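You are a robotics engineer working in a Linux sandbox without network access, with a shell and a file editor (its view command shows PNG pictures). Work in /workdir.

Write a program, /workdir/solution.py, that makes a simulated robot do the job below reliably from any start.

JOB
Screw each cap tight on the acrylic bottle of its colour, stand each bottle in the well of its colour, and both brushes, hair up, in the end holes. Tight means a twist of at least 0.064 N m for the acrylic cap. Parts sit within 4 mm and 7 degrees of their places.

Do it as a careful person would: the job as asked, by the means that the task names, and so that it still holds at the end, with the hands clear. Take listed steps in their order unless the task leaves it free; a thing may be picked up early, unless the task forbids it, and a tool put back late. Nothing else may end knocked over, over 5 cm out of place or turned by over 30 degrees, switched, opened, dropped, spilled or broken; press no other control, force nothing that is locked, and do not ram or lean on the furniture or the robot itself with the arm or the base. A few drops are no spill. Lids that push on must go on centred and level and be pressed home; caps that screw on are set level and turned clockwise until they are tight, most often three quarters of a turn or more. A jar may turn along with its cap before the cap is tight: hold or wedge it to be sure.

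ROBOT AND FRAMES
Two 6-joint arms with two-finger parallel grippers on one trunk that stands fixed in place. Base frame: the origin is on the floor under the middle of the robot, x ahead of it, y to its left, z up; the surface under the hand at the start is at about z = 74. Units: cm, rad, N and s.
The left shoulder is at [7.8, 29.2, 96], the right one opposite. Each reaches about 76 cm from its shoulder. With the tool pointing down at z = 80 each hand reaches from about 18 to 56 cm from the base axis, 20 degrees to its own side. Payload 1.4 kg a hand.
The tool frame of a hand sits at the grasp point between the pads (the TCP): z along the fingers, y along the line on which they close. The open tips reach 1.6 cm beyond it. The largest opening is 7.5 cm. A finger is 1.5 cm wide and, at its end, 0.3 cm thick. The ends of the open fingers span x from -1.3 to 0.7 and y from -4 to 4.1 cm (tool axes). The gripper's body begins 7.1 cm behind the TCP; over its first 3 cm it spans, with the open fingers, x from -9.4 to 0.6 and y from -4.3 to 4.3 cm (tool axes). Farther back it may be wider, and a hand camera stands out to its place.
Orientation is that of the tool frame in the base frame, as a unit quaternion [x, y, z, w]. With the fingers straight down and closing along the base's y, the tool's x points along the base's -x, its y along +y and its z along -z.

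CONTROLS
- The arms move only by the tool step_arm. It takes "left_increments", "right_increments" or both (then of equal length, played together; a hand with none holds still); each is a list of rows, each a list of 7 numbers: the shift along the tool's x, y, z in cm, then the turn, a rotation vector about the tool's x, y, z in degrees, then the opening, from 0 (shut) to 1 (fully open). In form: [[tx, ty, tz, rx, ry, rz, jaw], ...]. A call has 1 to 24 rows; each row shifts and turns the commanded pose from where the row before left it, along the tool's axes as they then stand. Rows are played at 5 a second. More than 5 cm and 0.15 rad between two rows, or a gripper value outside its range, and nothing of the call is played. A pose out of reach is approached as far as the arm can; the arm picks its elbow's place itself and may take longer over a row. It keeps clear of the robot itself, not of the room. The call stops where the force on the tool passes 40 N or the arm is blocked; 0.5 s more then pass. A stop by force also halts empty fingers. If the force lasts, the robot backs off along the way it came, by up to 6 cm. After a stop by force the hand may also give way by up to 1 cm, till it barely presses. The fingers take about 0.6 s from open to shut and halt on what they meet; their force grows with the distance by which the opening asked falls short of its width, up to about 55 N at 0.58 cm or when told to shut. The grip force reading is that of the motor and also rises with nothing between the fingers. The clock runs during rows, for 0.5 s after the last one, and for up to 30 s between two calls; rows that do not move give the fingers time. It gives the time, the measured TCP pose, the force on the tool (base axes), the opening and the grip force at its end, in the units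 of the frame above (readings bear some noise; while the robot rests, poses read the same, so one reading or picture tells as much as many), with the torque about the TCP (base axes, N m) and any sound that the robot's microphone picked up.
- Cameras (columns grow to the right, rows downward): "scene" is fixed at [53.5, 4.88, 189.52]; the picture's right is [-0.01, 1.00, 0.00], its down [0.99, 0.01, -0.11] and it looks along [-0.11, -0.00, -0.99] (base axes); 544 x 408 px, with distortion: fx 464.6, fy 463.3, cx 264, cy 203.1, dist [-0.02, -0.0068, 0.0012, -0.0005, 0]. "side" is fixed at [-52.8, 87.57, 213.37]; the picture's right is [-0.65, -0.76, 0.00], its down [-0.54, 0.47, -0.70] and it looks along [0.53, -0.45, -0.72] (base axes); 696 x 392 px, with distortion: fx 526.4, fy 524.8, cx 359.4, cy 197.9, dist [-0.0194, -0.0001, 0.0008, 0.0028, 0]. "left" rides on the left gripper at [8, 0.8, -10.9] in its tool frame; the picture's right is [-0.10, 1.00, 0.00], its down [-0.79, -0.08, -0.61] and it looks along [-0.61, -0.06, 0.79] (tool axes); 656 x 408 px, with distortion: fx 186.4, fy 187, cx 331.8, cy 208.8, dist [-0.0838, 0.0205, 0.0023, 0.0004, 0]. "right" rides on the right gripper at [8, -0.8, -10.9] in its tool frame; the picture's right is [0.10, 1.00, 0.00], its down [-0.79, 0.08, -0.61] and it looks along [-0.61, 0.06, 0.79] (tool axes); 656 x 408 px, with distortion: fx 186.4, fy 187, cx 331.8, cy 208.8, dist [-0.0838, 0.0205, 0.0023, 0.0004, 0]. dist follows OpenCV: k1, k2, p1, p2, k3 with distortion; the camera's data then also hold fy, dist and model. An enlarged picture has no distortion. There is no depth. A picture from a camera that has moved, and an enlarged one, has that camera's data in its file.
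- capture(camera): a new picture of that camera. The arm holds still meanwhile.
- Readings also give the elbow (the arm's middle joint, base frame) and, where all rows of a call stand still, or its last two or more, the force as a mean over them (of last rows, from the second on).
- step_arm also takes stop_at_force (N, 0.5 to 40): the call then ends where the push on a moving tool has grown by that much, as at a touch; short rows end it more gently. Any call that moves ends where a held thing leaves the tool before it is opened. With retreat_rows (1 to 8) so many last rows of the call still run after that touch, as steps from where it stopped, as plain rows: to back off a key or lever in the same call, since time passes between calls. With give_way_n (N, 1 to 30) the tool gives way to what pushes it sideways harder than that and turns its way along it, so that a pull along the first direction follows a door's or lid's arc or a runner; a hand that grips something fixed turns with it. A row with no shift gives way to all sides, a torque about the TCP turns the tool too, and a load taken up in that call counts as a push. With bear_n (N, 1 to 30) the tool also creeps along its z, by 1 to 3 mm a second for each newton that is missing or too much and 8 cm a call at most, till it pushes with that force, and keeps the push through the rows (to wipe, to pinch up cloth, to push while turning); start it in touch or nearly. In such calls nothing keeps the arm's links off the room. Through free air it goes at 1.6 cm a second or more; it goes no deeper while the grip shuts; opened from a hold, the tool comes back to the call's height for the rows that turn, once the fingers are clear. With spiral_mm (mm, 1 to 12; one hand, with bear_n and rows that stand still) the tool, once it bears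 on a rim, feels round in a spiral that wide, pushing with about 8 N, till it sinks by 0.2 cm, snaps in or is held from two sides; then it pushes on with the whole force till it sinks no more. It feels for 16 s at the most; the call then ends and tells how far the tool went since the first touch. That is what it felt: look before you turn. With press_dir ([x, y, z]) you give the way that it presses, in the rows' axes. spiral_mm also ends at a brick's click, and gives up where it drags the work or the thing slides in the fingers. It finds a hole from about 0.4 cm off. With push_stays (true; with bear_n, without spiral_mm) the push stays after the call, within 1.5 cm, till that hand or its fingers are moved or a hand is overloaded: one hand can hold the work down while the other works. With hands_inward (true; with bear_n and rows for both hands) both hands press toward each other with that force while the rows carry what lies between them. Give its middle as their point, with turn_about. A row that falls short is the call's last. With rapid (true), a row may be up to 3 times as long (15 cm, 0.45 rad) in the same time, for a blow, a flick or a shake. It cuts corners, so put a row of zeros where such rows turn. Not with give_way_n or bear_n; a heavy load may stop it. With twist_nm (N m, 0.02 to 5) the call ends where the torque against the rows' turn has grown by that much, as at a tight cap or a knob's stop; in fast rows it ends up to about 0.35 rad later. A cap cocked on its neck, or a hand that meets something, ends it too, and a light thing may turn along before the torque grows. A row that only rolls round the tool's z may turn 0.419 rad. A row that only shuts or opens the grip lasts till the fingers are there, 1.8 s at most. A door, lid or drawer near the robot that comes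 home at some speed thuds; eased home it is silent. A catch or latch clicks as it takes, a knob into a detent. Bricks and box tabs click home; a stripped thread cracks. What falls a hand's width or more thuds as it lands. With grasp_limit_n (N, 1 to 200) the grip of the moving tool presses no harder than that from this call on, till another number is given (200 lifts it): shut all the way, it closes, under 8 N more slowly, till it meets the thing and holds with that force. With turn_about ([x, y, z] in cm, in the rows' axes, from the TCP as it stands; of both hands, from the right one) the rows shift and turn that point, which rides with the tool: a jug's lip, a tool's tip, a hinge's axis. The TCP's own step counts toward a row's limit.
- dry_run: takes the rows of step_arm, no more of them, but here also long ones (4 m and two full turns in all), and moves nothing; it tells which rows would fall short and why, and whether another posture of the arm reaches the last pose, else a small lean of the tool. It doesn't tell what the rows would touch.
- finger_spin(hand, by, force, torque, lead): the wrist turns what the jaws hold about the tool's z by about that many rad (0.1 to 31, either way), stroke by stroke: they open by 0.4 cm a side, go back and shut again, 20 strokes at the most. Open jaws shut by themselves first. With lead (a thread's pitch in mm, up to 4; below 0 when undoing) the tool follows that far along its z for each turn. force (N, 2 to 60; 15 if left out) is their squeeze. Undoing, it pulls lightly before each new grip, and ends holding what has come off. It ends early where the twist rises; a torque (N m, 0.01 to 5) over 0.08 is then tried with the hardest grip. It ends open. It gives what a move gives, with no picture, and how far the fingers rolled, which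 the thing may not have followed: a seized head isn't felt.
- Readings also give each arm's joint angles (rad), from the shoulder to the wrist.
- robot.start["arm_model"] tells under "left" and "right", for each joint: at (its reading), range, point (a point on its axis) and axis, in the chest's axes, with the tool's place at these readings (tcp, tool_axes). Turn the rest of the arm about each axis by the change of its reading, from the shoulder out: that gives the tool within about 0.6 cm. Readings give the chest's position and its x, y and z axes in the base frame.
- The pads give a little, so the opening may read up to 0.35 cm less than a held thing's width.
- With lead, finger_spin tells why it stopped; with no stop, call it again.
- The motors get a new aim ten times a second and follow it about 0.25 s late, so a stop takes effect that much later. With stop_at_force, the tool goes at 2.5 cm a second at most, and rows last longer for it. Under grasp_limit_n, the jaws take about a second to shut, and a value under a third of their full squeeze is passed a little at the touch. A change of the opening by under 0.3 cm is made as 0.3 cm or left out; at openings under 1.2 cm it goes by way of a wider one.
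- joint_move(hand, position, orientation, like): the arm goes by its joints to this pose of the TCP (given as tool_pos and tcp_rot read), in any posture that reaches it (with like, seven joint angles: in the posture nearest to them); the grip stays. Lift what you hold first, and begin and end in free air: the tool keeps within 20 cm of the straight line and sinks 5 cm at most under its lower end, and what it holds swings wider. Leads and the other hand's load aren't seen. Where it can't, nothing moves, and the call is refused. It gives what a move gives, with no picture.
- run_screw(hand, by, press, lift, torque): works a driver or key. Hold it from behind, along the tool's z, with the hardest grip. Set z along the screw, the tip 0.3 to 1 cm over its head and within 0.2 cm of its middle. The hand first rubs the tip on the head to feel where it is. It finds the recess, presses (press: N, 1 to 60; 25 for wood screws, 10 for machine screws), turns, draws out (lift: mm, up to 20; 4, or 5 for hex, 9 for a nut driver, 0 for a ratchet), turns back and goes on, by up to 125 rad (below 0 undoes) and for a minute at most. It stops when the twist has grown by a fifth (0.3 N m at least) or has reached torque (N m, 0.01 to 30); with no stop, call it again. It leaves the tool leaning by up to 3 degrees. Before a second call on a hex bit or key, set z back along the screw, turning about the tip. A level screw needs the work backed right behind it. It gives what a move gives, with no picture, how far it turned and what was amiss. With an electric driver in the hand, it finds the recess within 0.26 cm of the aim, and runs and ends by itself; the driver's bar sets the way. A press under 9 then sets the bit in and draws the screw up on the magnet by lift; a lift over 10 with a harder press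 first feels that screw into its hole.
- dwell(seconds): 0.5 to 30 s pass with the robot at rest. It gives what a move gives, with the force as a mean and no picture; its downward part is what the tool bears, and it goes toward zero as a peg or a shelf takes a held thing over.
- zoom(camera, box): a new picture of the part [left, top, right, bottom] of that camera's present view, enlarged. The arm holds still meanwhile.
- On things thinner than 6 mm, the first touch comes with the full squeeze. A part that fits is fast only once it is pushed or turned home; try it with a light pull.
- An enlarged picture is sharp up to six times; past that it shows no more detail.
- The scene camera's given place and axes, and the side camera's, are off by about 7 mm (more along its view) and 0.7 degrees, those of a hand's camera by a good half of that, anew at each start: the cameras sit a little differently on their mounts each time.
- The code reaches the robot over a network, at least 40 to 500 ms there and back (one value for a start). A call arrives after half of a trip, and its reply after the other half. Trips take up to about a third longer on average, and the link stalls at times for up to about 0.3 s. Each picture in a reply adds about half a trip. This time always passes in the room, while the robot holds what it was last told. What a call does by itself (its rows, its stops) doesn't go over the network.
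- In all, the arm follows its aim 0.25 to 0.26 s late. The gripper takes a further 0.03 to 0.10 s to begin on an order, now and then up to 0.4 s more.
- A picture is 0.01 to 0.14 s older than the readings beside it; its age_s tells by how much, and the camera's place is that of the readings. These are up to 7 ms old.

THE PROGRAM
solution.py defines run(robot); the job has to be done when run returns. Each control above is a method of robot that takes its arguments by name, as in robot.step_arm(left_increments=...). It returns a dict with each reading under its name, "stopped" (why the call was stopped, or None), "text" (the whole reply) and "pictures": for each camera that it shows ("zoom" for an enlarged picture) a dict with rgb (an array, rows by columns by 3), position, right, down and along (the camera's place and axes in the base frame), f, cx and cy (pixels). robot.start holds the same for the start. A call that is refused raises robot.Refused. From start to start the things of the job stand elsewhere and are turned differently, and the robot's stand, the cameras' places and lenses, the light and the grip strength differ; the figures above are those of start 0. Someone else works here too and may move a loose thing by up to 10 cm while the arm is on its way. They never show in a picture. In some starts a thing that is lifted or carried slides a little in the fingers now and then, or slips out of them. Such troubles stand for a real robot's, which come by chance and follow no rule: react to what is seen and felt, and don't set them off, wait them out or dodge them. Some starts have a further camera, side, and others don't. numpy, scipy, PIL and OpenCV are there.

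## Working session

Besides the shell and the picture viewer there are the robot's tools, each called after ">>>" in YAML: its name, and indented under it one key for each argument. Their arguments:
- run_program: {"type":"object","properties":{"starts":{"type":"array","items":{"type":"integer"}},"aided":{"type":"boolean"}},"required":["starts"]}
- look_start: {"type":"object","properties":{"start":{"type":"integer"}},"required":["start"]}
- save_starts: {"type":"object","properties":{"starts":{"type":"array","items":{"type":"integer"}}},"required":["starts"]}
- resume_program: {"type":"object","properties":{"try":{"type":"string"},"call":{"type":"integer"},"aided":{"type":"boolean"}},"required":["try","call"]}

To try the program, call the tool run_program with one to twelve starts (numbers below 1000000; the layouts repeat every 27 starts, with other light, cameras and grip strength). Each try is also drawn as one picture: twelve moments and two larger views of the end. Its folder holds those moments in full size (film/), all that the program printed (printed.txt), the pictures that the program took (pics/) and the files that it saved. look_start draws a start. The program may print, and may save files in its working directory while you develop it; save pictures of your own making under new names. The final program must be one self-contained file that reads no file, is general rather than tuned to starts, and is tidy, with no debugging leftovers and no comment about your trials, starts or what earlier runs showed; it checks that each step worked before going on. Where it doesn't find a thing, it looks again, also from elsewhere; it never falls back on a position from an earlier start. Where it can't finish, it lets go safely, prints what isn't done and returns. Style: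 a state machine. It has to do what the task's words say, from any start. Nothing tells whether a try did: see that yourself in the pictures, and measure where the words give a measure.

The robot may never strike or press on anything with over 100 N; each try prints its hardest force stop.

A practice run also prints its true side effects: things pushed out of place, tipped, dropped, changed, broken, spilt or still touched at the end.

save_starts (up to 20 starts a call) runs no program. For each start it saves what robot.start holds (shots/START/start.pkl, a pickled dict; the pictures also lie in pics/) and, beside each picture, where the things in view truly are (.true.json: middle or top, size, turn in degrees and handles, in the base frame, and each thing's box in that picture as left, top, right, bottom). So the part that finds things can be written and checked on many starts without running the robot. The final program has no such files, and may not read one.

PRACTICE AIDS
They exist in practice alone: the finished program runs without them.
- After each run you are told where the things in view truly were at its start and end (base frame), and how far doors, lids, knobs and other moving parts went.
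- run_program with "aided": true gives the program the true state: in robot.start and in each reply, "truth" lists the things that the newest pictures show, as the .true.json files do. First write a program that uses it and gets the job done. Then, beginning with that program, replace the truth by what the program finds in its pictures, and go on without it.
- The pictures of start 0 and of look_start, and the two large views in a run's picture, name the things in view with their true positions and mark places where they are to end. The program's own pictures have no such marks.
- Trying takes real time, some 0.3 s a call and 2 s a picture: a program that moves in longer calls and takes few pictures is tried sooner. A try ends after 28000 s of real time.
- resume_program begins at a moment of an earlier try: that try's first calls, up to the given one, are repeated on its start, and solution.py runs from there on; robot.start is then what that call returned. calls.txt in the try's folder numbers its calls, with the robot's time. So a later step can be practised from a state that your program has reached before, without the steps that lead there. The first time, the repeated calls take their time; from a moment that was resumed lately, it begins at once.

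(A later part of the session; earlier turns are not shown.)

```bash
cd /workdir; cat parts/40_arm* parts/50_things* parts/60_scene*
```

```text
# -------------------------------------------------------------------- arms

FULL_GAP = 7.5
JOINT_FRICTION = np.array([0.002, 0.004, 0.002, 0.009, 0.008, 0.010])    # rad by which a joint trails its aim
JOINT_SLACK = np.array([0.001, 0.0015, 0.002, 0.003, 0.003, 0.005])      # rad that count as arrived
JOINT_STIFFNESS = np.array([320, 320, 320, 25, 25, 25]) * 100.0          # N cm / rad

# A finger in tool axes, level by level: z, its edge toward -x, its thickness.
FINGER = np.array([(1.6, -0.6, 0.3), (0.9, -1.2, 0.47), (0.1, -1.9, 0.66), (-0.9, -2.8, 0.9), (-2.2, -4.0, 1.5),
                   (-3.8, -5.5, 2.3), (-5.1, -9.6, 2.8)])
FINGER_FRONT = 0.65
FINGER_BALLS = np.array([(x, way * thick / 2, z - 0.3 * thick, thick / 2) for z, back, thick in FINGER
                         for x in np.linspace(back + thick / 2, FINGER_FRONT - thick / 2,
                                              int((FINGER_FRONT - back) / (0.5 + thick / 2)) + 2)
                         for way in (-1, 1)])
HAND_BALLS = np.array([(x, y, -7.3, 1.8) for x in (-8.3, -5.7, -3.1, -0.5) for y in (-3.3, -1.1, 1.1, 3.3)]
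                      + [(-4.4, 0, -10.5, 3.6), (-8.3, 0, -9.6, 2.2), (-4.4, 0, -13.5, 3.6), (-4.4, 0, -16.6, 4.6),
                         (0.5, 0, -12.3, 1.6), (3, 0, -12.3, 1.6), (5.5, 0, -12.3, 1.6), (8.7, 0, -11.8, 2.9)])


class Camera:
    """One of the robot's cameras. `pose_of` corrects the stated pose of its pictures."""

    def __init__(self, robot, name):
        self.robot, self.name = robot, name
        self.full = View(robot.start["pictures"][name])
        self.turn, self.shift = np.eye(3), np.zeros(3)

    def pose_of(self, view):
        return view.stated_place + self.shift, self.turn @ view.stated_axes

    def adopt(self, view):
        self.turn, self.shift = view.axes @ view.stated_axes.T, view.place - view.stated_place

    def look(self, points):
        """An enlarged picture that takes in the points."""
        self.full.place, self.full.axes = self.pose_of(self.full)
        size = self.full.size
        pixels = np.clip(self.full.project(points), 0, size)
        half = np.maximum(np.ptp(pixels, axis=0) / size, 1 / 6).max() * size / 2
        middle = np.clip((pixels.min(0) + pixels.max(0)) / 2, half, size - half)
        box = [int(round(v)) for v in np.concatenate([middle - half, middle + half])]
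        view = View(self.robot.zoom(camera=self.name, box=box)["pictures"]["zoom"])
        view.place, view.axes = self.pose_of(view)
        return view


class HandCamera(Camera):
    def __init__(self, robot, arm):
        super().__init__(robot, arm.name)
        self.arm = arm
        tcp, axes, _ = forward(arm.side, arm.q)
        self.mount_place, self.mount_axes = (self.full.place - tcp) @ axes, axes.T @ self.full.axes

    def joints_of(self, view):
        axes = view.stated_axes @ self.mount_axes.T
        return backward(self.arm.side, view.stated_place - axes @ self.mount_place, axes)

    def pose_at(self, q):
        tcp, axes = self.arm.pose(q)
        errors = self.arm.errors
        return (tcp + apply(axes, self.mount_place + errors[14:17]),
                axes @ from_vector(errors[11:14]) @ self.mount_axes)

    def pose_of(self, view):
        return self.pose_at(self.arm.q if view is self.full else self.joints_of(view))

    def look(self, points):
        """As for any camera, but with the arm at rest and the hand's own fingers masked."""
        self.arm.rest()
        view = super().look(points)
        tcp, axes = self.arm.pose()
        mask = np.zeros(view.rgb.shape[:2], np.uint8)
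        finger = np.array([(x, self.arm.gap / 2 + y, z + 0.05) for z, back, thick in FINGER
                           for x in (back - 0.1, FINGER_FRONT + 0.1) for y in (-0.05, thick + 0.15)])
        palm = np.stack(grid([-9.6, 0.8], [-6, 6], [-5.6, -8]), 1)
        for part in (finger, finger * [1, -1, 1], palm):
            pixels = np.clip(view.project(tcp + part @ axes.T), -2e4, 2e4).astype(np.int32)
            cv2.fillConvexPoly(mask, cv2.convexHull(pixels), 1)
        view.hidden = mask.astype(np.float32)
        return view


class Arm:
    """One arm, with a model of how its true pose differs from its readings."""

    # joint zeros, shift and tilt of the arm's foot, turn and shift of the hand camera, play of the wrist's joints
    USUAL_ERRORS = np.append(np.zeros(17), [0.004, 0.003])
    ERROR_SPREAD = np.repeat([0.02, 0.04, 1.5, 0.012, 0.004, 0.35, 0.0015], [3, 3, 3, 2, 3, 3, 2])
    VIEW_NOISE = np.diag(np.repeat([0.0018, 0.045], 3) ** 2)

    def __init__(self, robot, name):
        self.robot, self.name, self.side = robot, name, 1 if name == "left" else -1
        self.errors = self.USUAL_ERRORS
        self.read(robot.start)
        self.aim, self.opening = self.q, self.gap
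        self.load = None                # what the hand holds, in tool axes
        self.moving, self.parked = False, False
        self.camera = HandCamera(robot, self)

    def read(self, reply):
        axes = Rotation.from_quat(reply[self.name + "_tcp_rot"]).as_matrix()
        self.q = backward(self.side, np.array(reply[self.name + "_tool_pos"]), axes)
        if np.isnan(self.q).any():
            self.q = np.delete(reply[self.name + "_joint angles"], 2)
        self.gap, self.force = reply[self.name + "_finger_gap"], np.array(reply[self.name + "_ft_force"])
        return reply

    def foot(self):
        return arm_root(self.side), from_vector(np.append(self.errors[9:11], 0)), self.errors[6:9]

    def offsets(self, q):
        """True joint angles less their readings. The hand's weight takes up the play of the wrist."""
        pitch, swing, roll = q[..., 1] + q[..., 2] + q[..., 3] - np.pi, q[..., 4] - np.pi / 2, q[..., 5]
        below = WRIST_LINK + 5 * np.cos(swing) - 1.5 * np.sin(swing) * np.sin(roll)
        levers = np.stack([-below * np.sin(pitch) - 1.5 * np.cos(roll) * np.cos(pitch),
                           -np.cos(pitch) * (5 * np.sin(swing) + 1.5 * np.sin(roll) * np.cos(swing))], -1)
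        return self.errors[:6] + self.errors[17:] * np.tanh(levers) @ np.eye(6)[3:5]

    def pose(self, q=None):
        """The true TCP and tool axes at joint readings."""
        q = self.q if q is None else q
        tcp, axes, _ = forward(self.side, q + self.offsets(q))
        root, tilt, shift = self.foot()
        return (tcp - root) @ tilt.T + root + shift, tilt @ axes

    def joints(self, tcp, axes):
        """The joint readings at which the tool truly has a pose."""
        root, tilt, shift = self.foot()
        q = backward(self.side, (tcp - shift - root) @ tilt + root, tilt.T @ axes)
        return q - self.offsets(q - self.errors[:6])

    def balls(self, q, gap, load=None):
        """Centres and radii of balls that cover the hand, its load and the forearm."""
        fingers = FINGER_BALLS + np.sign(FINGER_BALLS) * [0, gap / 2, 0, 0]
        parts = np.vstack([fingers, HAND_BALLS] + ([] if load is None else [np.column_stack(load.balls())]))
        tcp, axes = self.pose(q)
        _, elbow, pitch, _ = (joint[..., None, :] for joint in forward(self.side, q)[2])
        forearm = pitch + np.linspace(0, 1, 6)[:, None] * (elbow - pitch)
        return (np.concatenate([tcp[..., None, :] + parts[:, :3] @ inverse(axes), forearm], -2),
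                np.append(parts[:, 3], np.full(6, 5.0)))

    def carried(self):
        return self.load.carried(*self.pose())

    def load_solids(self):
        return [] if self.load is None else self.carried().solids()

    def calibrate(self, views):
        """Fit the error model to views whose true camera poses are known; gives the misfit, 1 being usual."""
        q = np.array([self.camera.joints_of(v) for v in views])
        places, axes = np.array([v.place for v in views]), np.array([v.axes for v in views])
        weights = np.linalg.inv(np.linalg.cholesky([v.covariance + self.VIEW_NOISE for v in views]))

        def misfit(errors):
            self.errors = errors
            place, turned = self.camera.pose_at(q)
            misses = np.column_stack([to_vector(turned @ inverse(axes)), place - places])
            return np.append(apply(weights, misses), (errors - self.USUAL_ERRORS) / self.ERROR_SPREAD)

        result = least_squares(misfit, self.errors, x_scale=self.ERROR_SPREAD, loss="soft_l1", f_scale=2.5)
        self.errors = result.x
        return np.sqrt(np.mean(result.fun[:6 * len(views)] ** 2))

    def anchor(self):
        """Set the commanded pose, which steps are counted from, to where the arm is."""
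        self.aim = np.clip(self.q, JOINT_LOW + 0.01, JOINT_HIGH - 0.01)
        tcp, axes, _ = forward(self.side, self.aim)
        self.read(self.robot.joint_move(
            hand=self.name, position=tcp.tolist(), orientation=Rotation.from_matrix(axes).as_quat().tolist(),
            like=np.insert(self.aim, 2, 0).tolist()))

    def rest(self):
        if self.moving:
            self.read(self.robot.dwell(seconds=0.5))
        self.moving = False

    def send(self, aims, **options):
        """Play one row for each of at most 24 joint aims. Gives the reason if the call ended early."""
        tcp, axes, _ = forward(self.side, np.vstack([self.aim, aims]))
        back = inverse(axes[:-1])
        rows = np.column_stack([apply(back, np.diff(tcp, axis=0)), np.degrees(to_vector(back @ axes[1:])),
                                np.full(len(aims), self.opening / FULL_GAP)])
        reply = self.read(self.robot.step_arm(**{self.name + "_increments": rows.tolist()}, **options))
        self.moving, self.parked = np.abs(rows[-2:, :6]).max() > 0, False
        self.aim = self.q if reply["stopped"] else aims[-1]
        fell_short = next((key for key in reply if "out of reach" in key), None)
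        if fell_short:
            self.anchor()
        return reply["stopped"] or fell_short

    def aims_along(self, path, stride, turn, push):
        """Aims for a path of joint angles, set ahead by the joints' friction and by their give under a push."""
        path = np.vstack([self.q, path])
        tcp, axes, _ = forward(self.side, path)
        cost = np.maximum(norm(np.diff(tcp, axis=0)) / stride,
                          norm(to_vector(inverse(axes[:-1]) @ axes[1:])) / turn)
        progress = np.concatenate([[0], np.cumsum(cost + 1e-6)])
        stations = np.linspace(0, progress[-1], int(progress[-1]) + 2)
        points = np.stack([np.interp(stations, progress, column) for column in path.T], 1)
        lead, aims = np.clip(self.aim - self.q, -JOINT_FRICTION, JOINT_FRICTION), []
        for before, point in zip(points, points[1:]):
            keen = np.minimum(np.abs(point - before) / (0.5 * JOINT_SLACK), 1)
            lead = lead + keen * (JOINT_FRICTION * np.sign(point - before) - lead)
            aims.append(point + lead + self.give(point, push))
        return np.array(aims)

    def give(self, q, push):
        """How far the joints yield when the TCP pushes straight down with a force."""
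        heights = forward(self.side, q + np.vstack([np.zeros(6), 1e-5 * np.eye(6)]))[0][:, 2]
        return -push * (heights[1:] - heights[0]) / 1e-5 / JOINT_STIFFNESS

    def follow(self, path, stride=3.0, push=0.0):
        aims = self.aims_along(path, stride, min(0.11, 0.06 * stride), push)
        aims = np.vstack([aims, np.tile(aims[-1], (2, 1))])
        for part in np.array_split(aims, (len(aims) - 1) // 24 + 1):
            stopped = self.send(part)
            if stopped:
                raise Trouble(f"the {self.name} arm was stopped: {stopped}")

    def glide(self, tcp, axes, stride=1.0, push=0.0):
        """Move straight to a pose; gives its joint angles."""
        first, turned = self.pose()
        parts = np.linspace(0, 1, 9)[1:, None]
        path = self.joints(first + parts * (tcp - first), from_vector(parts * to_vector(axes @ turned.T)) @ turned)
        if joint_room(path).min() < 0:
            raise Trouble(f"the {self.name} arm can't reach that far")
        self.follow(path, stride, push)
        return path[-1]

    def settle(self, q, tolerance, point, tries=8):
        """Nudge the aim until a point of the tool rests where the joint angles q put it; gives the miss."""
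        for attempt in range(tries):
            if self.miss(q, point) < tolerance * (1 + attempt / tries):
                break
            error = np.clip(q - self.q, -0.03, 0.03)
            way = np.sign(error)
            slack = np.maximum(0.7 * JOINT_FRICTION - (self.aim - self.q) * way, 0) * way
            self.send(np.tile(self.aim + np.where(np.abs(error) > JOINT_SLACK, 0.7 * error + slack, 0), (3, 1)))
        return self.miss(q, point)

    def miss(self, q, point):
        tcp, axes = self.pose(np.array([self.q, q]))
        shift = np.diff(tcp + apply(axes, point), axis=0)[0]
        return norm(shift * [1, 1, 0.5]) + max(0, 5 * norm(to_vector(axes[0] @ axes[1].T)) - 0.07)

    def grip(self, opening, force=None):
        self.opening = float(np.clip(opening, 0, FULL_GAP))
        self.send(np.tile(self.aim, (2, 1)), **({} if force is None else {"grasp_limit_n": force}))
# ------------------------------------------------------------------ things


class Shape:
    """A solid of revolution. Places on it are given as (height above its foot, radius)."""

    def __init__(self, name, profile, lines, bodies, painted, grips, rim=None):
        self.name, self.profile, self.bodies, self.painted = name, np.array(profile), bodies, np.array(painted)
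        self.rim = rim                          # the height of the cap's rim, if it is a bottle with its cap on
        self.length, self.radius = self.profile.max(0)
        self.grips = np.array(grips)            # height on the shape, depth along the tool's z, width, cost
        steps = np.diff(self.profile, axis=0)
        normals = unit(np.stack([-steps[:, 1], steps[:, 0]], 1))
        sides = [(*(corner + part * step), step[1] / step[0], way)
                 for corner, step in zip(self.profile, steps) if step[0] > 0.25 and corner[1] + step[1] > 0
                 for count in [int(step[0] / (0.2 + 0.04 * self.length)) + 1]
                 for part in (np.arange(count) + 0.5) / count for way in (-1, 1)]
        rims = [(*corner, *before, *after, corner[0] in lines, angle)
                for corner, before, after in zip(self.profile[1:], normals, normals[1:])
                if corner[0] in lines or dot(before, after) < 0.97
                for angle in np.linspace(0, 2 * np.pi, int(10 + 14 * corner[1]), endpoint=False)]
        self.sides, self.rims = np.array(sides).T, np.array(rims).T

    def outline(self, middle, axis, eye):
        """Points on the silhouette and on lines of the surface, their tangents, and which ones face the eye."""
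        middle, axis = middle[..., None, :], axis[..., None, :]
        foot = middle - axis * self.length / 2
        above = dot(eye - foot, axis)
        aside = eye - foot - above[..., None] * axis
        height, radius, slope, way = self.sides
        cosine = (radius + slope * (above - height)) / np.maximum(norm(aside), 1e-3)
        sine = way * np.sqrt(np.maximum(1 - cosine ** 2, 0))
        out = cosine.clip(-1, 1)[..., None] * unit(aside) + sine[..., None] * np.cross(axis, unit(aside))
        sides = foot + height[:, None] * axis + radius[:, None] * out, axis + slope[:, None] * out, np.abs(cosine) < 0.9

        height, radius, up_1, out_1, up_2, out_2, line, angle = self.rims
        first, second = across(axis)
        cosine, sine = np.cos(angle)[:, None], np.sin(angle)[:, None]
        out = cosine * first + sine * second
        up, outward = above - height, dot(aside, out) - radius
        faces_1, faces_2 = up_1 * up + out_1 * outward, up_2 * up + out_2 * outward
        seen = (faces_1 * faces_2 < 0) | ((line > 0) & (np.minimum(faces_1, faces_2) > 0.25 * np.hypot(up, outward)))
        rims = foot + height[:, None] * axis + radius[:, None] * out, cosine * second - sine * first, seen
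        return tuple(np.concatenate(pair, -1 if pair[0].dtype == bool else -2) for pair in zip(sides, rims))

    def paint_points(self, middle, axis, eye):
        """Points on the coloured parts, and which of them face the eye."""
        middle, axis = middle[..., None, :], axis[..., None, :]
        height, radius, angle = (a[:, None] for a in (*np.repeat(self.painted, 3, 0).T,
                                                      np.tile([-1.0, 0, 1], len(self.painted))))
        toward = unit(eye - middle - dot(eye - middle, axis)[..., None] * axis)
        out = np.cos(angle) * toward + np.sin(angle) * np.cross(axis, toward)
        return (middle + (height - self.length / 2) * axis + radius * out,
                (height[:, 0] < self.length - 0.05) | (dot(unit(eye - middle), axis) > 0.15))


BODY_PROFILE = [(0, 0), (0, 1.5), (0.3, 1.75), (6.4, 1.75), (6.95, 1.63), (7.4, 1.32), (7.68, 0.97)]
CAP_PROFILE = [(0, 0), (0, 1.41), (1.4, 1.41), (1.95, 1.35), (2.1, 1.21), (2.11, 1.16), (2.12, 0)]
LABEL_HEIGHTS = 0.82, 6.16              # the edges of a bottle's label, which is white on half of its round
CAP_SET, CAP_TIGHT = 8.33, 7.73      # height of a cap's rim on its bottle, at both ends of the thread
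CAP_GRIP, BODY_GRIP = (1.35, 0.9, 2.8, 0), (5.6, 0.7, 3.5, 0)


def bottle_with_cap(rim):
    return Shape("bottle", BODY_PROFILE + [(rim - 0.02, 0.97)] + [(rim + s, r) for s, r in CAP_PROFILE[1:]],
                 lines=[rim + 2.11], bodies=[(0, 7.4, 1.75), (7.4, rim + 2.15, 1.41)],
                 painted=[(6.7, 1.67), (7.1, 1.48), (rim + 2.12, 0.6)], grips=[(rim + 1.2, 0.9, 2.8, 0), BODY_GRIP],
                 rim=rim)


CAP = Shape("cap", CAP_PROFILE, lines=[2.11], bodies=[(0, 2.12, 1.41)], painted=[(2.12, 0.6), (2.12, -0.6)],
            grips=[CAP_GRIP, (1.5, 1.1, 2.8, 0.4)])
BOTTLE = Shape("bottle", BODY_PROFILE + [(8.8, 0.95), (8.81, 0.81), (8.82, 0)], lines=[8.81],
               bodies=[(0, 7.4, 1.75), (7.4, 8.8, 1.0)], painted=[(6.7, 1.67), (7.1, 1.48)],
               grips=[BODY_GRIP, (4.2, 0.7, 3.5, 0)])
SCREWING = [bottle_with_cap(rim) for rim in np.linspace(CAP_SET, CAP_TIGHT, 4)]
LOOSE, CAPPED = SCREWING[0], SCREWING[-1]
BRUSH = Shape("brush", [(0, 0), (0.03, 0.15), (0.2, 0.3), (2.5, 0.4), (5, 0.47), (11, 0.53), (13.48, 0.47),
                        (13.5, 0.46), (15, 0.42), (19.5, 0)], lines=[13.48],
              bodies=[(0, 15.5, 0.5), (15.5, 19.5, 0.85)],
              painted=[(height, 0.15) for height in (0.6, 2, 3.5, 5, 8, 10.5, 12, 13)],
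              grips=[(10.0, 0.8, 1.05, 0), (11.0, 0.8, 1.05, 0.1), (8.0, 0.8, 1.05, 0.1), (10.0, 1.3, 1.05, 0.5)])


@dataclass(eq=False)
class Thing:
    """A cap, bottle or brush. Its axis points from its foot to its top; `middle` is None while it is not found."""
    shape: Shape
    paint: int = None                   # the well that its colour belongs to
    middle: np.ndarray = None
    axis: np.ndarray = None
    capping: bool = False               # a bottle's cap has been set on it, but is not yet known to be tight
    turned: float = 0.0                 # rad by which that cap has been turned since
    failures: int = 0

    def __str__(self):
        return "a brush" if self.shape is BRUSH else f"the {self.shape.name} of well {self.paint + 1}"

    def update(self, seen):
        self.shape, self.middle, self.axis = seen.shape, seen.middle, seen.axis

    def looks(self):
        """The shapes that it may have by now."""
        return [BOTTLE] + SCREWING if self.capping else [self.shape]

    def shaped(self, shape):
        return replace(self, shape=shape).put(self.at(0), self.axis)

    def at(self, height):
        return self.middle + (np.asarray(height, float)[..., None] - self.shape.length / 2) * self.axis

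    def put(self, foot, axis=UP):
        """The thing as it would be with its foot at a place."""
        return replace(self, middle=foot + axis * self.shape.length / 2, axis=axis)

    def carried(self, tcp, axes):
        """A thing given in tool axes, in the base frame."""
        return replace(self, middle=tcp + axes @ self.middle, axis=axes @ self.axis)

    def seen_from(self, tcp, axes):
        return replace(self, middle=(self.middle - tcp) @ axes, axis=self.axis @ axes)

    def tilt(self):
        return angle_between(self.axis, UP)

    def is_askew(self):
        """Whether it is a cap that leans on an edge, and would drop onto its rim on a level place."""
        return self.shape is CAP and 0.1 < self.tilt() < 0.6

    def is_overturned(self):
        return self.shape is CAP and self.tilt() > 1.2

    def as_gripped(self):
        return replace(self, axis=UP) if self.is_askew() else self

    def distance(self, points):
        """Negative for points well inside the thing itself."""
        height = (points - self.at(0)) @ self.axis
        return norm(points - self.at(height)) - np.interp(height, *self.shape.profile.T, left=0, right=0) + 0.03

    def solids(self):
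        axes = np.column_stack([*across(self.axis), self.axis])
        return [Solid(self.at((low + high) / 2), axes, np.array([radius, radius, (high - low) / 2]), True)
                for low, high, radius in self.shape.bodies]

    def balls(self):
        radius = max(self.shape.radius, 0.8)
        heights = np.linspace(0.5 * radius, self.shape.length - 0.5 * radius, int(self.shape.length / radius) + 1)
        return self.at(heights), np.full(len(heights), 1.1 * radius)

    def corners(self, margin):
        reach = self.shape.radius + margin
        return np.vstack([cube(end, reach) for end in self.at([self.shape.radius, min(self.shape.length - 1, 14)])])
# ------------------------------------------------------------------- scene

BOARD_HALF, BOARD_OFFSET = np.array([16.5, 40.0, 0.3]), -4.6
REST_HEIGHT, REST_BARS = 1.17, [4.1, 12.9]     # the rest on which the brushes lie, and where its bars cross them
CEILING = 86.0                          # above all that stands on the board, except for the brushes
MOST_FAILURES = 6                       # after so many, a thing is left alone
EVERYWHERE = np.array([300.0, 300.0, 50.0])


class Scene:
    """What is known of the workplace."""

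    def __init__(self, arms):
        self.arms, self.stand, self.board, self.hues, self.rests = arms, None, None, None, []
        self.caps = [Thing(CAP, paint) for paint in range(5)]
        self.bottles = [Thing(BOTTLE, paint) for paint in range(5)]
        self.brushes = [Thing(BRUSH), Thing(BRUSH)]

    def things(self):
        """A cap that is on its bottle counts as part of it."""
        loose = [cap for cap, bottle in zip(self.caps, self.bottles) if bottle.shape is BOTTLE]
        return self.bottles + self.brushes + loose

    def missing(self):
        return [thing for thing in self.things() if thing.middle is None]

    def usable(self):
        return [thing for thing in self.things() if thing.middle is not None and thing.failures < MOST_FAILURES]

    @contextmanager
    def hiding(self, things):
        """The scene as it would be without some things."""
        places = [thing.middle for thing in things]
        for thing in things:
            thing.middle = None
        try:
            yield
        finally:
            for thing, place in zip(things, places):
                thing.middle = place

    def homes(self, thing):
        """Where the foot of a thing may be at the end."""
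        return {CAPPED: self.stand.wells()[thing.paint or 0][None], BRUSH: self.stand.holes()}.get(thing.shape, [])

    def is_home(self, thing):
        return thing.middle is not None and thing.tilt() < 0.12 and any(
            norm(thing.at(0) - foot) < 0.9 for foot in self.homes(thing))

    def lay_rests(self):
        """Put in the bars of the rest under the brushes that lie on it."""
        for brush in self.brushes:
            if brush.middle is not None and brush.tilt() > 1.4 and brush.middle[2] > BOARD_Z + REST_HEIGHT \
                    and all(rest.distance(brush.at(REST_BARS)).min() > 1.0 for rest in self.rests):
                axes = about(2, np.arctan2(brush.axis[1], brush.axis[0]))
                self.rests += [Solid(bar * [1, 1, 0] + BOARD_Z * UP, axes, np.array([0.55, 2.4, 1.65]))
                               for bar in brush.at(REST_BARS)]

    def lay_board(self):
        self.board = Solid(self.stand.at([BOARD_OFFSET, 0, -BOARD_HALF[2]]), self.stand.axes, BOARD_HALF)

    def on_board(self, x, y, z):
        return self.board.centre * [1, 1, 0] + np.stack(grid(x, y, z), 1) @ self.board.axes.T

    def inside_board(self, points):
        """How far points lie inside the board's rim."""
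        return (BOARD_HALF - np.abs((points - self.board.centre) @ self.board.axes))[..., :2].min(-1)

    def support(self, points):
        return np.where(self.inside_board(points) > 0, BOARD_Z, TABLE_Z)

    def settled(self, thing):
        """A thing that stands about upright on the board or the table, set exactly so."""
        foot = thing.at(0) * [1, 1, 0] + self.support(thing.at(0)) * UP
        return thing.put(foot) if thing.tilt() < 0.1 and norm(foot - thing.at(0)) < 0.35 else thing

    def solids(self, without=()):
        """All that stands on the table."""
        found = [Solid(np.array([0, 0, TABLE_Z - EVERYWHERE[2]]), np.eye(3), EVERYWHERE)] + self.rests
        if self.stand is not None:
            found += [self.board] + self.stand.solids()
        return found + self.clutter(without)

    def clutter(self, without=()):
        return [solid for thing in self.things() if thing.middle is not None and thing not in without
                for solid in thing.solids()]

    def room_at(self, point):
        """How far a point is from anything known but the brushes' rest."""
        return min(solid.distance(point) for solid in self.solids() if solid not in self.rests)

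    def depth_of(self, goal):
        """How far the foot of a thing at a goal lies below the rim of a well, a hole or a neck."""
        return next(rise for rise in np.arange(0, 20, 0.05) if self.room_at(goal.at(0) + (rise + 0.02) * UP) > 0)

    def landmarks(self, eye):
        """Points on the edges of the stand and the board that an eye can see, and their tangents."""
        corners = self.on_board(*np.outer(BOARD_HALF[:2], [-1, 1]), BOARD_Z)[[0, 1, 3, 2, 0]]
        edges = [self.stand.edges(eye)]
        for start, end in zip(corners, corners[1:]):
            drop = (BOARD_Z - TABLE_Z) * UP * (np.cross(end - start, eye - start)[2] > 0)
            edges.append(straight_edge(start - drop, end - drop, int(norm(end - start))))
        points, tangents = (np.vstack(part) for part in zip(*edges))
        seen = in_sight(points, eye, self.solids())
        return points[seen], tangents[seen]

    def backdrop(self):
        """The space behind the board, where a leaflet or anything else may stand."""
        if self.board is None:
            return Solid(np.array([100.0, 0, 75]), np.eye(3), np.array([50.0, 150, 30]))
        axes = self.board.axes @ about(1, 0.35)
        foot = self.on_board(BOARD_HALF[0] + 1.8, 0, TABLE_Z)[0]
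        return Solid(foot + axes @ [40, 0, 14], axes, np.array([40.0, 150, 15]))

    def obstacles(self, arm, without=()):
        """All that an arm has to keep clear of while the other one is parked."""
        q = backward(arm.side, np.array([25.0, 15 * arm.side, 80]), TOOL_DOWN)
        shift = arm.pose(q)[0] - forward(arm.side, q)[0]
        robot = [Solid(np.array([3.5, 0, 81]) + shift, np.eye(3), np.array([11.9, 44, 3.4]))]
        robot += [Solid(arm_root(side) + shift - 12 * UP, np.eye(3), np.array([5.5, 5.5, height]), True)
                  for side, height in ((arm.side, 17), (-arm.side, 28))]
        return self.solids(without) + robot + [self.backdrop()]

    def other_arms(self, arm):
        return [Solid(centre, np.eye(3), np.full(3, radius), True)
                for other in self.arms if other is not arm and not other.parked
                for centre, radius in zip(*other.balls(other.q, other.gap)) if radius > 0.4]


def ceiling(height):
    return Solid(np.array([0, 0, height - EVERYWHERE[2]]), np.eye(3), EVERYWHERE)


def clearance(arm, q, gap, solids, load=None):
    """For each set of joint angles, how near the arm comes to the solids; 2 stands for anything more."""
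    centres, radii = arm.balls(q, gap, load)
    centres = np.ascontiguousarray(np.moveaxis(centres, -2, 0)).reshape(len(radii), -1, 3)
    gaps = np.full(centres.shape[1], 2.0)
    if len(gaps):
        low, high = centres.min(1) - radii[:, None] - 2, centres.max(1) + radii[:, None] + 2
        for solid in solids:
            reach = np.abs(solid.axes) @ solid.half
            near = np.all((low < solid.centre + reach) & (high > solid.centre - reach), -1)
            if near.any():
                gaps = np.minimum(gaps, (solid.distance(centres[near]) - radii[near, None]).min(0))
    return gaps.reshape(np.shape(q)[:-1])


def in_sight(points, eye, solids):
    steps = np.minimum(0.3 * 1.18 ** np.arange(30), 0.9 * norm(eye - points)[..., None])
    rays = points[..., None, :] + steps[..., None] * unit(eye - points)[..., None, :]
    clear = np.ones(points.shape[:-1], bool)
    for solid in solids:
        clear &= solid.distance(rays).min(-1) > -0.03
    return clear
```

```bash
cd /workdir; cat parts/70_planning*
```

```text
# ---------------------------------------------------------------- planning

BACK_OFF = 3.2                          # cm before a grasp
JAW_ROOM, RELEASE_ROOM = 1.6, 0.9       # cm by which the jaws are wider than a thing, before and after holding it
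LEAST_ROOM, LEAST_CLEARANCE = 0.06, 0.15
TOWARD_CAMERA = unit([8, 0, -10.9])     # from the TCP, in tool axes
AZIMUTHS = degrees(0, 345, 15)
TURNING_STEP = np.radians(10)
TUCKED = backward(1, arm_root(1) + [25, 0, 4], TOOL_DOWN)[1:]


@dataclass
class Transfer:
    """One way to take a thing to a goal."""
    arm: Arm
    thing: Thing
    goal: Thing
    held: Thing                         # the thing in tool axes
    width: float
    pick: np.ndarray                    # joint angles at the grasp
    cost: float
    onto: Thing = None                  # the bottle, if the goal is on its neck


def frame_of(axis):
    return np.stack([*across(axis), axis], -1)


def holds_of(thing):
    """Ways in which a thing can lie between the jaws: (the thing in tool axes, its width there, a cost)."""
    axes = about(1, degrees(-175, 180, 5)) @ -UP
    end_on = (np.abs(axes @ TOWARD_CAMERA) > 0.87) & (thing.shape is not CAP)       # and thus hard to measure
    return [(replace(thing, middle=depth * UP + (thing.shape.length / 2 - height) * axis, axis=axis), width, fee + more)
            for height, depth, width, fee in thing.shape.grips for axis, more in zip(axes, 1.5 * end_on)]


def pose_to_hold(thing, held, axes):
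    """The tool pose nearest to the given axes at which what is held coincides with a thing."""
    axes = turn_onto(axes @ held.axis, thing.axis) @ axes
    return thing.middle - axes @ held.middle, axes


def best_poses(arm, thing, holds, spare, solids, strictness=1.0):
    """For each hold, the cost and the joint angles of the best way to have the hand on a thing."""
    helds, widths, fees = (np.array(part)[:, None] for part in zip(*holds))
    frames = frame_of(np.array([held.axis for held in helds[:, 0]]))
    axes = frame_of(thing.axis) @ about(2, AZIMUTHS) @ inverse(frames)[:, None]
    tcp = thing.middle - apply(axes, np.array([held.middle for held in helds[:, 0]])[:, None])
    q = arm.joints(np.stack([tcp, tcp - BACK_OFF * axes[..., 2], tcp + 4.5 * UP, tcp + 8 * UP]), axes)
    if thing.shape is not BRUSH or thing.tilt() > 0.5:
        q[3] = np.where(joint_room(q[3])[..., None] > joint_room(q[2])[..., None].clip(0, 0.3), q[3], q[2])
    room, lean = joint_room(q).min(0), np.arccos(np.clip(-axes[..., 2, 2], -1, 1))
    clear = np.zeros(room.shape)
    for width in np.unique(widths):
        trial = (room > strictness * LEAST_ROOM) & (lean < 1.6) & (widths == width)
        clear[trial] = np.vstack([clearance(arm, q[:, trial], width + spare, solids),
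                                  clearance(arm, q[:2, trial], width + spare, thing.solids())]).min(0)
    cost = (3 * np.maximum(0.3 - room, 0) + 0.7 * np.maximum(1.0 - clear, 0) + 0.25 * lean + 0.3 * lean ** 2
            + 0.06 * np.abs(q[0, ..., 5]) + 0.1 * np.abs(q[0, ..., 4] - np.pi / 2) + fees)
    if thing.shape is CAP and thing.middle[2] > BOARD_Z + CAP_SET:
        cost += 6 * np.maximum(lean - 0.2, 0)           # it takes a straight push to seat a cap
    cost = np.where(clear > strictness * LEAST_CLEARANCE, cost, np.inf)
    best = np.arange(len(holds)), cost.argmin(1)
    return cost[best], q[0][best]


def turning_arc(scene, arm, bottle, without):
    """Tool axes along a clockwise stroke round the cap of a bottle; None if there is little room for one."""
    outward = np.arctan2(*(bottle.middle - arm_root(arm.side))[1::-1])
    height, depth, width, _ = CAP_GRIP
    axes = tool_axes(outward - TURNING_STEP * np.arange(-12, 13), 0.0)
    q = arm.joints(bottle.at(CAP_TIGHT + height + depth + np.array([[0], [BACK_OFF]])), axes)
    free = joint_room(q).min(0) > 0.1
    free[free] = clearance(arm, q[0, free], width + JAW_ROOM, scene.obstacles(arm, without)) > 0.4
    runs = np.split(np.arange(len(free)), np.flatnonzero(np.diff(free)) + 1)
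    longest = max(runs, key=lambda run: free[run].sum())
    return axes[longest[max(len(longest) // 2 - 8, 0):][:16]] if free[longest].sum() >= 13 else None


def turners(scene, bottle, without):
    """The arms that can turn the cap of a bottle where it stands, each with its stroke, the best first."""
    if bottle.tilt() > 0.1 or scene.inside_board(bottle.middle) < 2.2:
        return []
    arcs = [(arm, turning_arc(scene, arm, bottle, without)) for arm in scene.arms]
    return sorted([(arm, arc) for arm, arc in arcs if arc is not None],
                  key=lambda option: 0.1 * abs(norm(bottle.middle - arm_root(option[0].side)) - 36) - len(option[1]))


def free_places(scene, thing, toward, count):
    """Free places on the board with their costs, the handiest for a thing on its way toward a point first."""
    feet = scene.on_board(np.arange(-13, 14, 2.0), np.arange(-36, 37, 2.0), BOARD_Z)
    solids = [solid for solid in scene.solids([thing]) if solid.half.max() < 30]
    room = np.min([solid.distance(feet + height * UP) for solid in solids for height in (0.5, 1.6)], axis=0)
    reach = [norm((feet - arm_root(side))[:, :2]) for side in (np.sign(thing.middle[1]), np.sign(toward[1]))]
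    cost = (0.25 * np.maximum(7 - room, 0) + 0.15 * np.maximum(7 - scene.inside_board(feet), 0)
            + 0.1 * np.maximum(27 - feet[:, 0], 0) + 0.005 * (norm(feet - toward) + norm(feet - thing.middle)))
    order = np.argsort(cost + sum(0.05 * np.maximum(np.abs(r - 35) - 8, 0) for r in reach))
    chosen = []
    for i in order[room[order] > 3.4]:
        if len(chosen) < count and all(norm(feet[i] - other) > 5 for other, _ in chosen):
            chosen.append((feet[i], cost[i]))
    return chosen


def stopovers(scene, thing, toward):
    """Poses in which a thing can be set down, with their costs: first none, then standing ones, then lying ones."""
    yield []
    if thing.shape is not BRUSH:
        yield [(thing.put(foot), cost) for foot, cost in free_places(scene, thing, toward, 22)]
    solids = [solid for solid in scene.solids([thing]) if solid.half.max() < 30]
    lying = [(replace(thing, middle=foot + thing.shape.radius * UP, axis=axis), cost + 1)
             for foot, cost in free_places(scene, thing, toward, 7) for axis in about(2, AZIMUTHS[::3]) @ [1.0, 0, 0]]
    yield [(pose, cost) for pose, cost in lying if min(s.distance(pose.balls()[0]).min() for s in solids) > 2.5]


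def next_transfer(scene, thing, toward, goal=None, suits=None):
    """The first step of the cheapest way to take a thing to a goal, or else to any free place that suits."""
    holds = holds_of(thing)
    obstacles = [scene.obstacles(arm, [thing]) for arm in scene.arms]

    def ways(pose, spare):
        options = [best_poses(arm, pose, holds, spare, solids) for arm, solids in zip(scene.arms, obstacles)]
        return [np.concatenate(part) for part in zip(*options)]

    first, picks = ways(thing.as_gripped(), JAW_ROOM)
    first = first + np.random.default_rng(thing.failures).uniform(0, 0.4 * thing.failures, len(first))
    poses, costs, fees, ends, best = [], [], [], [], None
    if goal is not None:
        poses, costs, fees, ends = [goal], [1.3 * ways(goal, RELEASE_ROOM)[0]], [0.0], [0.0]
    for more in stopovers(scene, thing, toward) if np.isfinite(first).any() else []:
        for pose, fee in more:
            poses, costs, fees = poses + [pose], costs + [ways(pose, JAW_ROOM)[0]], fees + [fee]
            ends.append(0.0 if goal is None and pose.tilt() < 0.1 and suits(pose) else np.inf)
        if not poses:
            continue
        table, left = np.array(costs), np.array(ends)
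        for _ in range(2):
            left = np.minimum(left, (1 + (table[:, None] + table).min(2) ** 2 + fees + left).min(1))
        total = 1 + (first + table) ** 2 + (fees + left)[:, None]
        place, way = np.unravel_index(total.argmin(), total.shape)
        if np.isfinite(total[place, way]):
            arm, hold = divmod(way, len(holds))
            best = Transfer(scene.arms[arm], thing, poses[place], *holds[hold][:2], picks[way], total[place, way])
            if best.cost < (12 if more or thing.shape is BRUSH else 2.8):
                break
    return best


def toward_capping(scene, bottle, cap):
    """The next transfer on the way to having a cap on its bottle, at a place where it can be turned."""
    def turnable(pose):
        return bool(turners(scene, pose, [bottle, cap]))

    if not turnable(bottle):
        return next_transfer(scene, bottle, bottle.middle if cap.middle is None else cap.middle, suits=turnable)
    if cap.is_askew():
        return next_transfer(scene, cap, bottle.middle, suits=lambda pose: True)
    goal = cap.put(bottle.at(CAP_SET))
    transfer = next_transfer(scene, cap, bottle.middle, goal)
    return transfer and replace(transfer, onto=bottle if transfer.goal is goal else None)


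def toward_home(scene, thing):
    """The next transfer on the way to a bottle's well, or to the handier of the free holes."""
    free = [foot for foot in scene.homes(thing)
            if all(solid.distance(foot + 7.5 * UP) > 0 for solid in scene.clutter([thing]))]
    transfers = [next_transfer(scene, thing, foot, thing.put(foot)) for foot in free]
    return min(filter(None, transfers), key=lambda transfer: transfer.cost, default=None)


def handiest(scene, arm, goals):
    """Of some goals with their costs, the best for what a hand holds, and the joint angles there."""
    solids, hold = scene.obstacles(arm), [(arm.load, arm.gap, 0.0)]
    options = [(*best_poses(arm, goal, hold, RELEASE_ROOM, solids, 0.3), goal, fee) for goal, fee in goals]
    cost, q, goal, _ = min(options, key=lambda option: option[0][0] + option[3])
    if np.isinf(cost[0]):
        raise Trouble(f"the {arm.name} hand can't set down the {goal.shape.name} as it holds it")
    return goal, q[0]


def make_room(scene, plan, things):
    """A transfer that takes away a neighbour which keeps a plan for some things from working."""
    def distance(other):
        return min(norm(other.middle - thing.middle) for thing in things if thing.middle is not None)

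    def works_without(others):
        with scene.hiding(others):
            return plan(scene, *things) is not None

    near = sorted([other for other in scene.usable() if other not in things and not scene.is_home(other)
                   and distance(other) < 22], key=distance)
    if not near or not works_without(near):
        return None
    near = [other for other in near if works_without([other])] or near
    transfers = (next_transfer(scene, other, other.middle, suits=lambda pose: distance(pose) > 22) for other in near)
    return next(filter(None, transfers), None)


def rise(arm, q, height):
    """Joint angles up from q until hand and load are above a height, giving way where the reach ends."""
    tcp, axes = arm.pose(q)
    centres, radii = arm.balls(q, arm.opening, arm.load)
    lift = max(height - (centres[:, 2] - radii).min(), 0)
    shifts = np.array(sorted(np.arange(-10, 16, 0.5), key=abs))[:, None] * unit((arm_root(arm.side) - tcp) * [1, 1, 0])
    options = arm.joints(tcp + np.linspace(0, lift, int(lift) + 2)[:, None, None] * UP + shifts, axes)
    fits = joint_room(options) > min(LEAST_ROOM, joint_room(q) - 0.005)
    return options[np.arange(len(options)), fits.argmax(1)] if fits.any(1).all() else None


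def route(scene, arm, goal):
    """A path of joint angles to a goal: up, over everything, and down."""
    solids = scene.obstacles(arm) + scene.other_arms(arm)
    here, there = clearance(arm, np.array([arm.q, goal]), arm.opening, solids, arm.load)
    allowed = min(here - 0.1, there - 0.1, 0.2)
    for extra in (0, 2, 5, 9, 13) if there > -0.15 else ():
        up, down = rise(arm, arm.q, CEILING + extra), rise(arm, goal, CEILING + extra)
        if up is None or down is None or \
                clearance(arm, np.vstack([up, down]), arm.opening, solids, arm.load).min() < allowed:
            continue
        tucked = [np.append(q[0], TUCKED + [-0.02 * extra, 0, 0, 0, 0]) for q in (up[-1], down[-1])]
        for stations in ([up[-1], down[-1]], [up[-1], (tucked[0] + tucked[1]) / 2, down[-1]],
                         [up[-1], *tucked, down[-1]]):
            over = np.vstack([np.linspace(a, b, 30) for a, b in zip(stations, stations[1:])])
            clear = clearance(arm, over, arm.opening, solids + [ceiling(CEILING - 1.5)], arm.load)
            if clear.min() > min(1.0, clear[0] - 0.05, clear[-1] - 0.05):
                return np.vstack([up, over, down[::-1]])
    raise Trouble(f"no free way for the {arm.name} arm")


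def parking(arm):
    return np.append(-np.pi / 2, TUCKED)


def viewpoints(scene, arm, target, distances, steepness, rng):
    """Joint angles, and the camera's places, at which a hand camera has a target in the clear part of its view."""
    count = 4000
    axes = tool_axes(rng.uniform(-2.2, 2.2, count), rng.uniform(-0.35, 1.2, count))
    axes = axes @ about(0, rng.uniform(-0.45, 0.45, count))
    eyes = target - axes @ unit([-0.2, 0, 1]) * rng.uniform(*distances, (count, 1))
    q = arm.joints(eyes - axes @ arm.camera.mount_place, axes)
    usable = np.flatnonzero((joint_room(q) > 0.15) & (unit(eyes - target)[:, 2] > steepness))[:500]
    usable = usable[clearance(arm, q[usable], FULL_GAP, scene.obstacles(arm) + [ceiling(CEILING + 1)]) > 1.9]
    return q[usable], eyes[usable]
```

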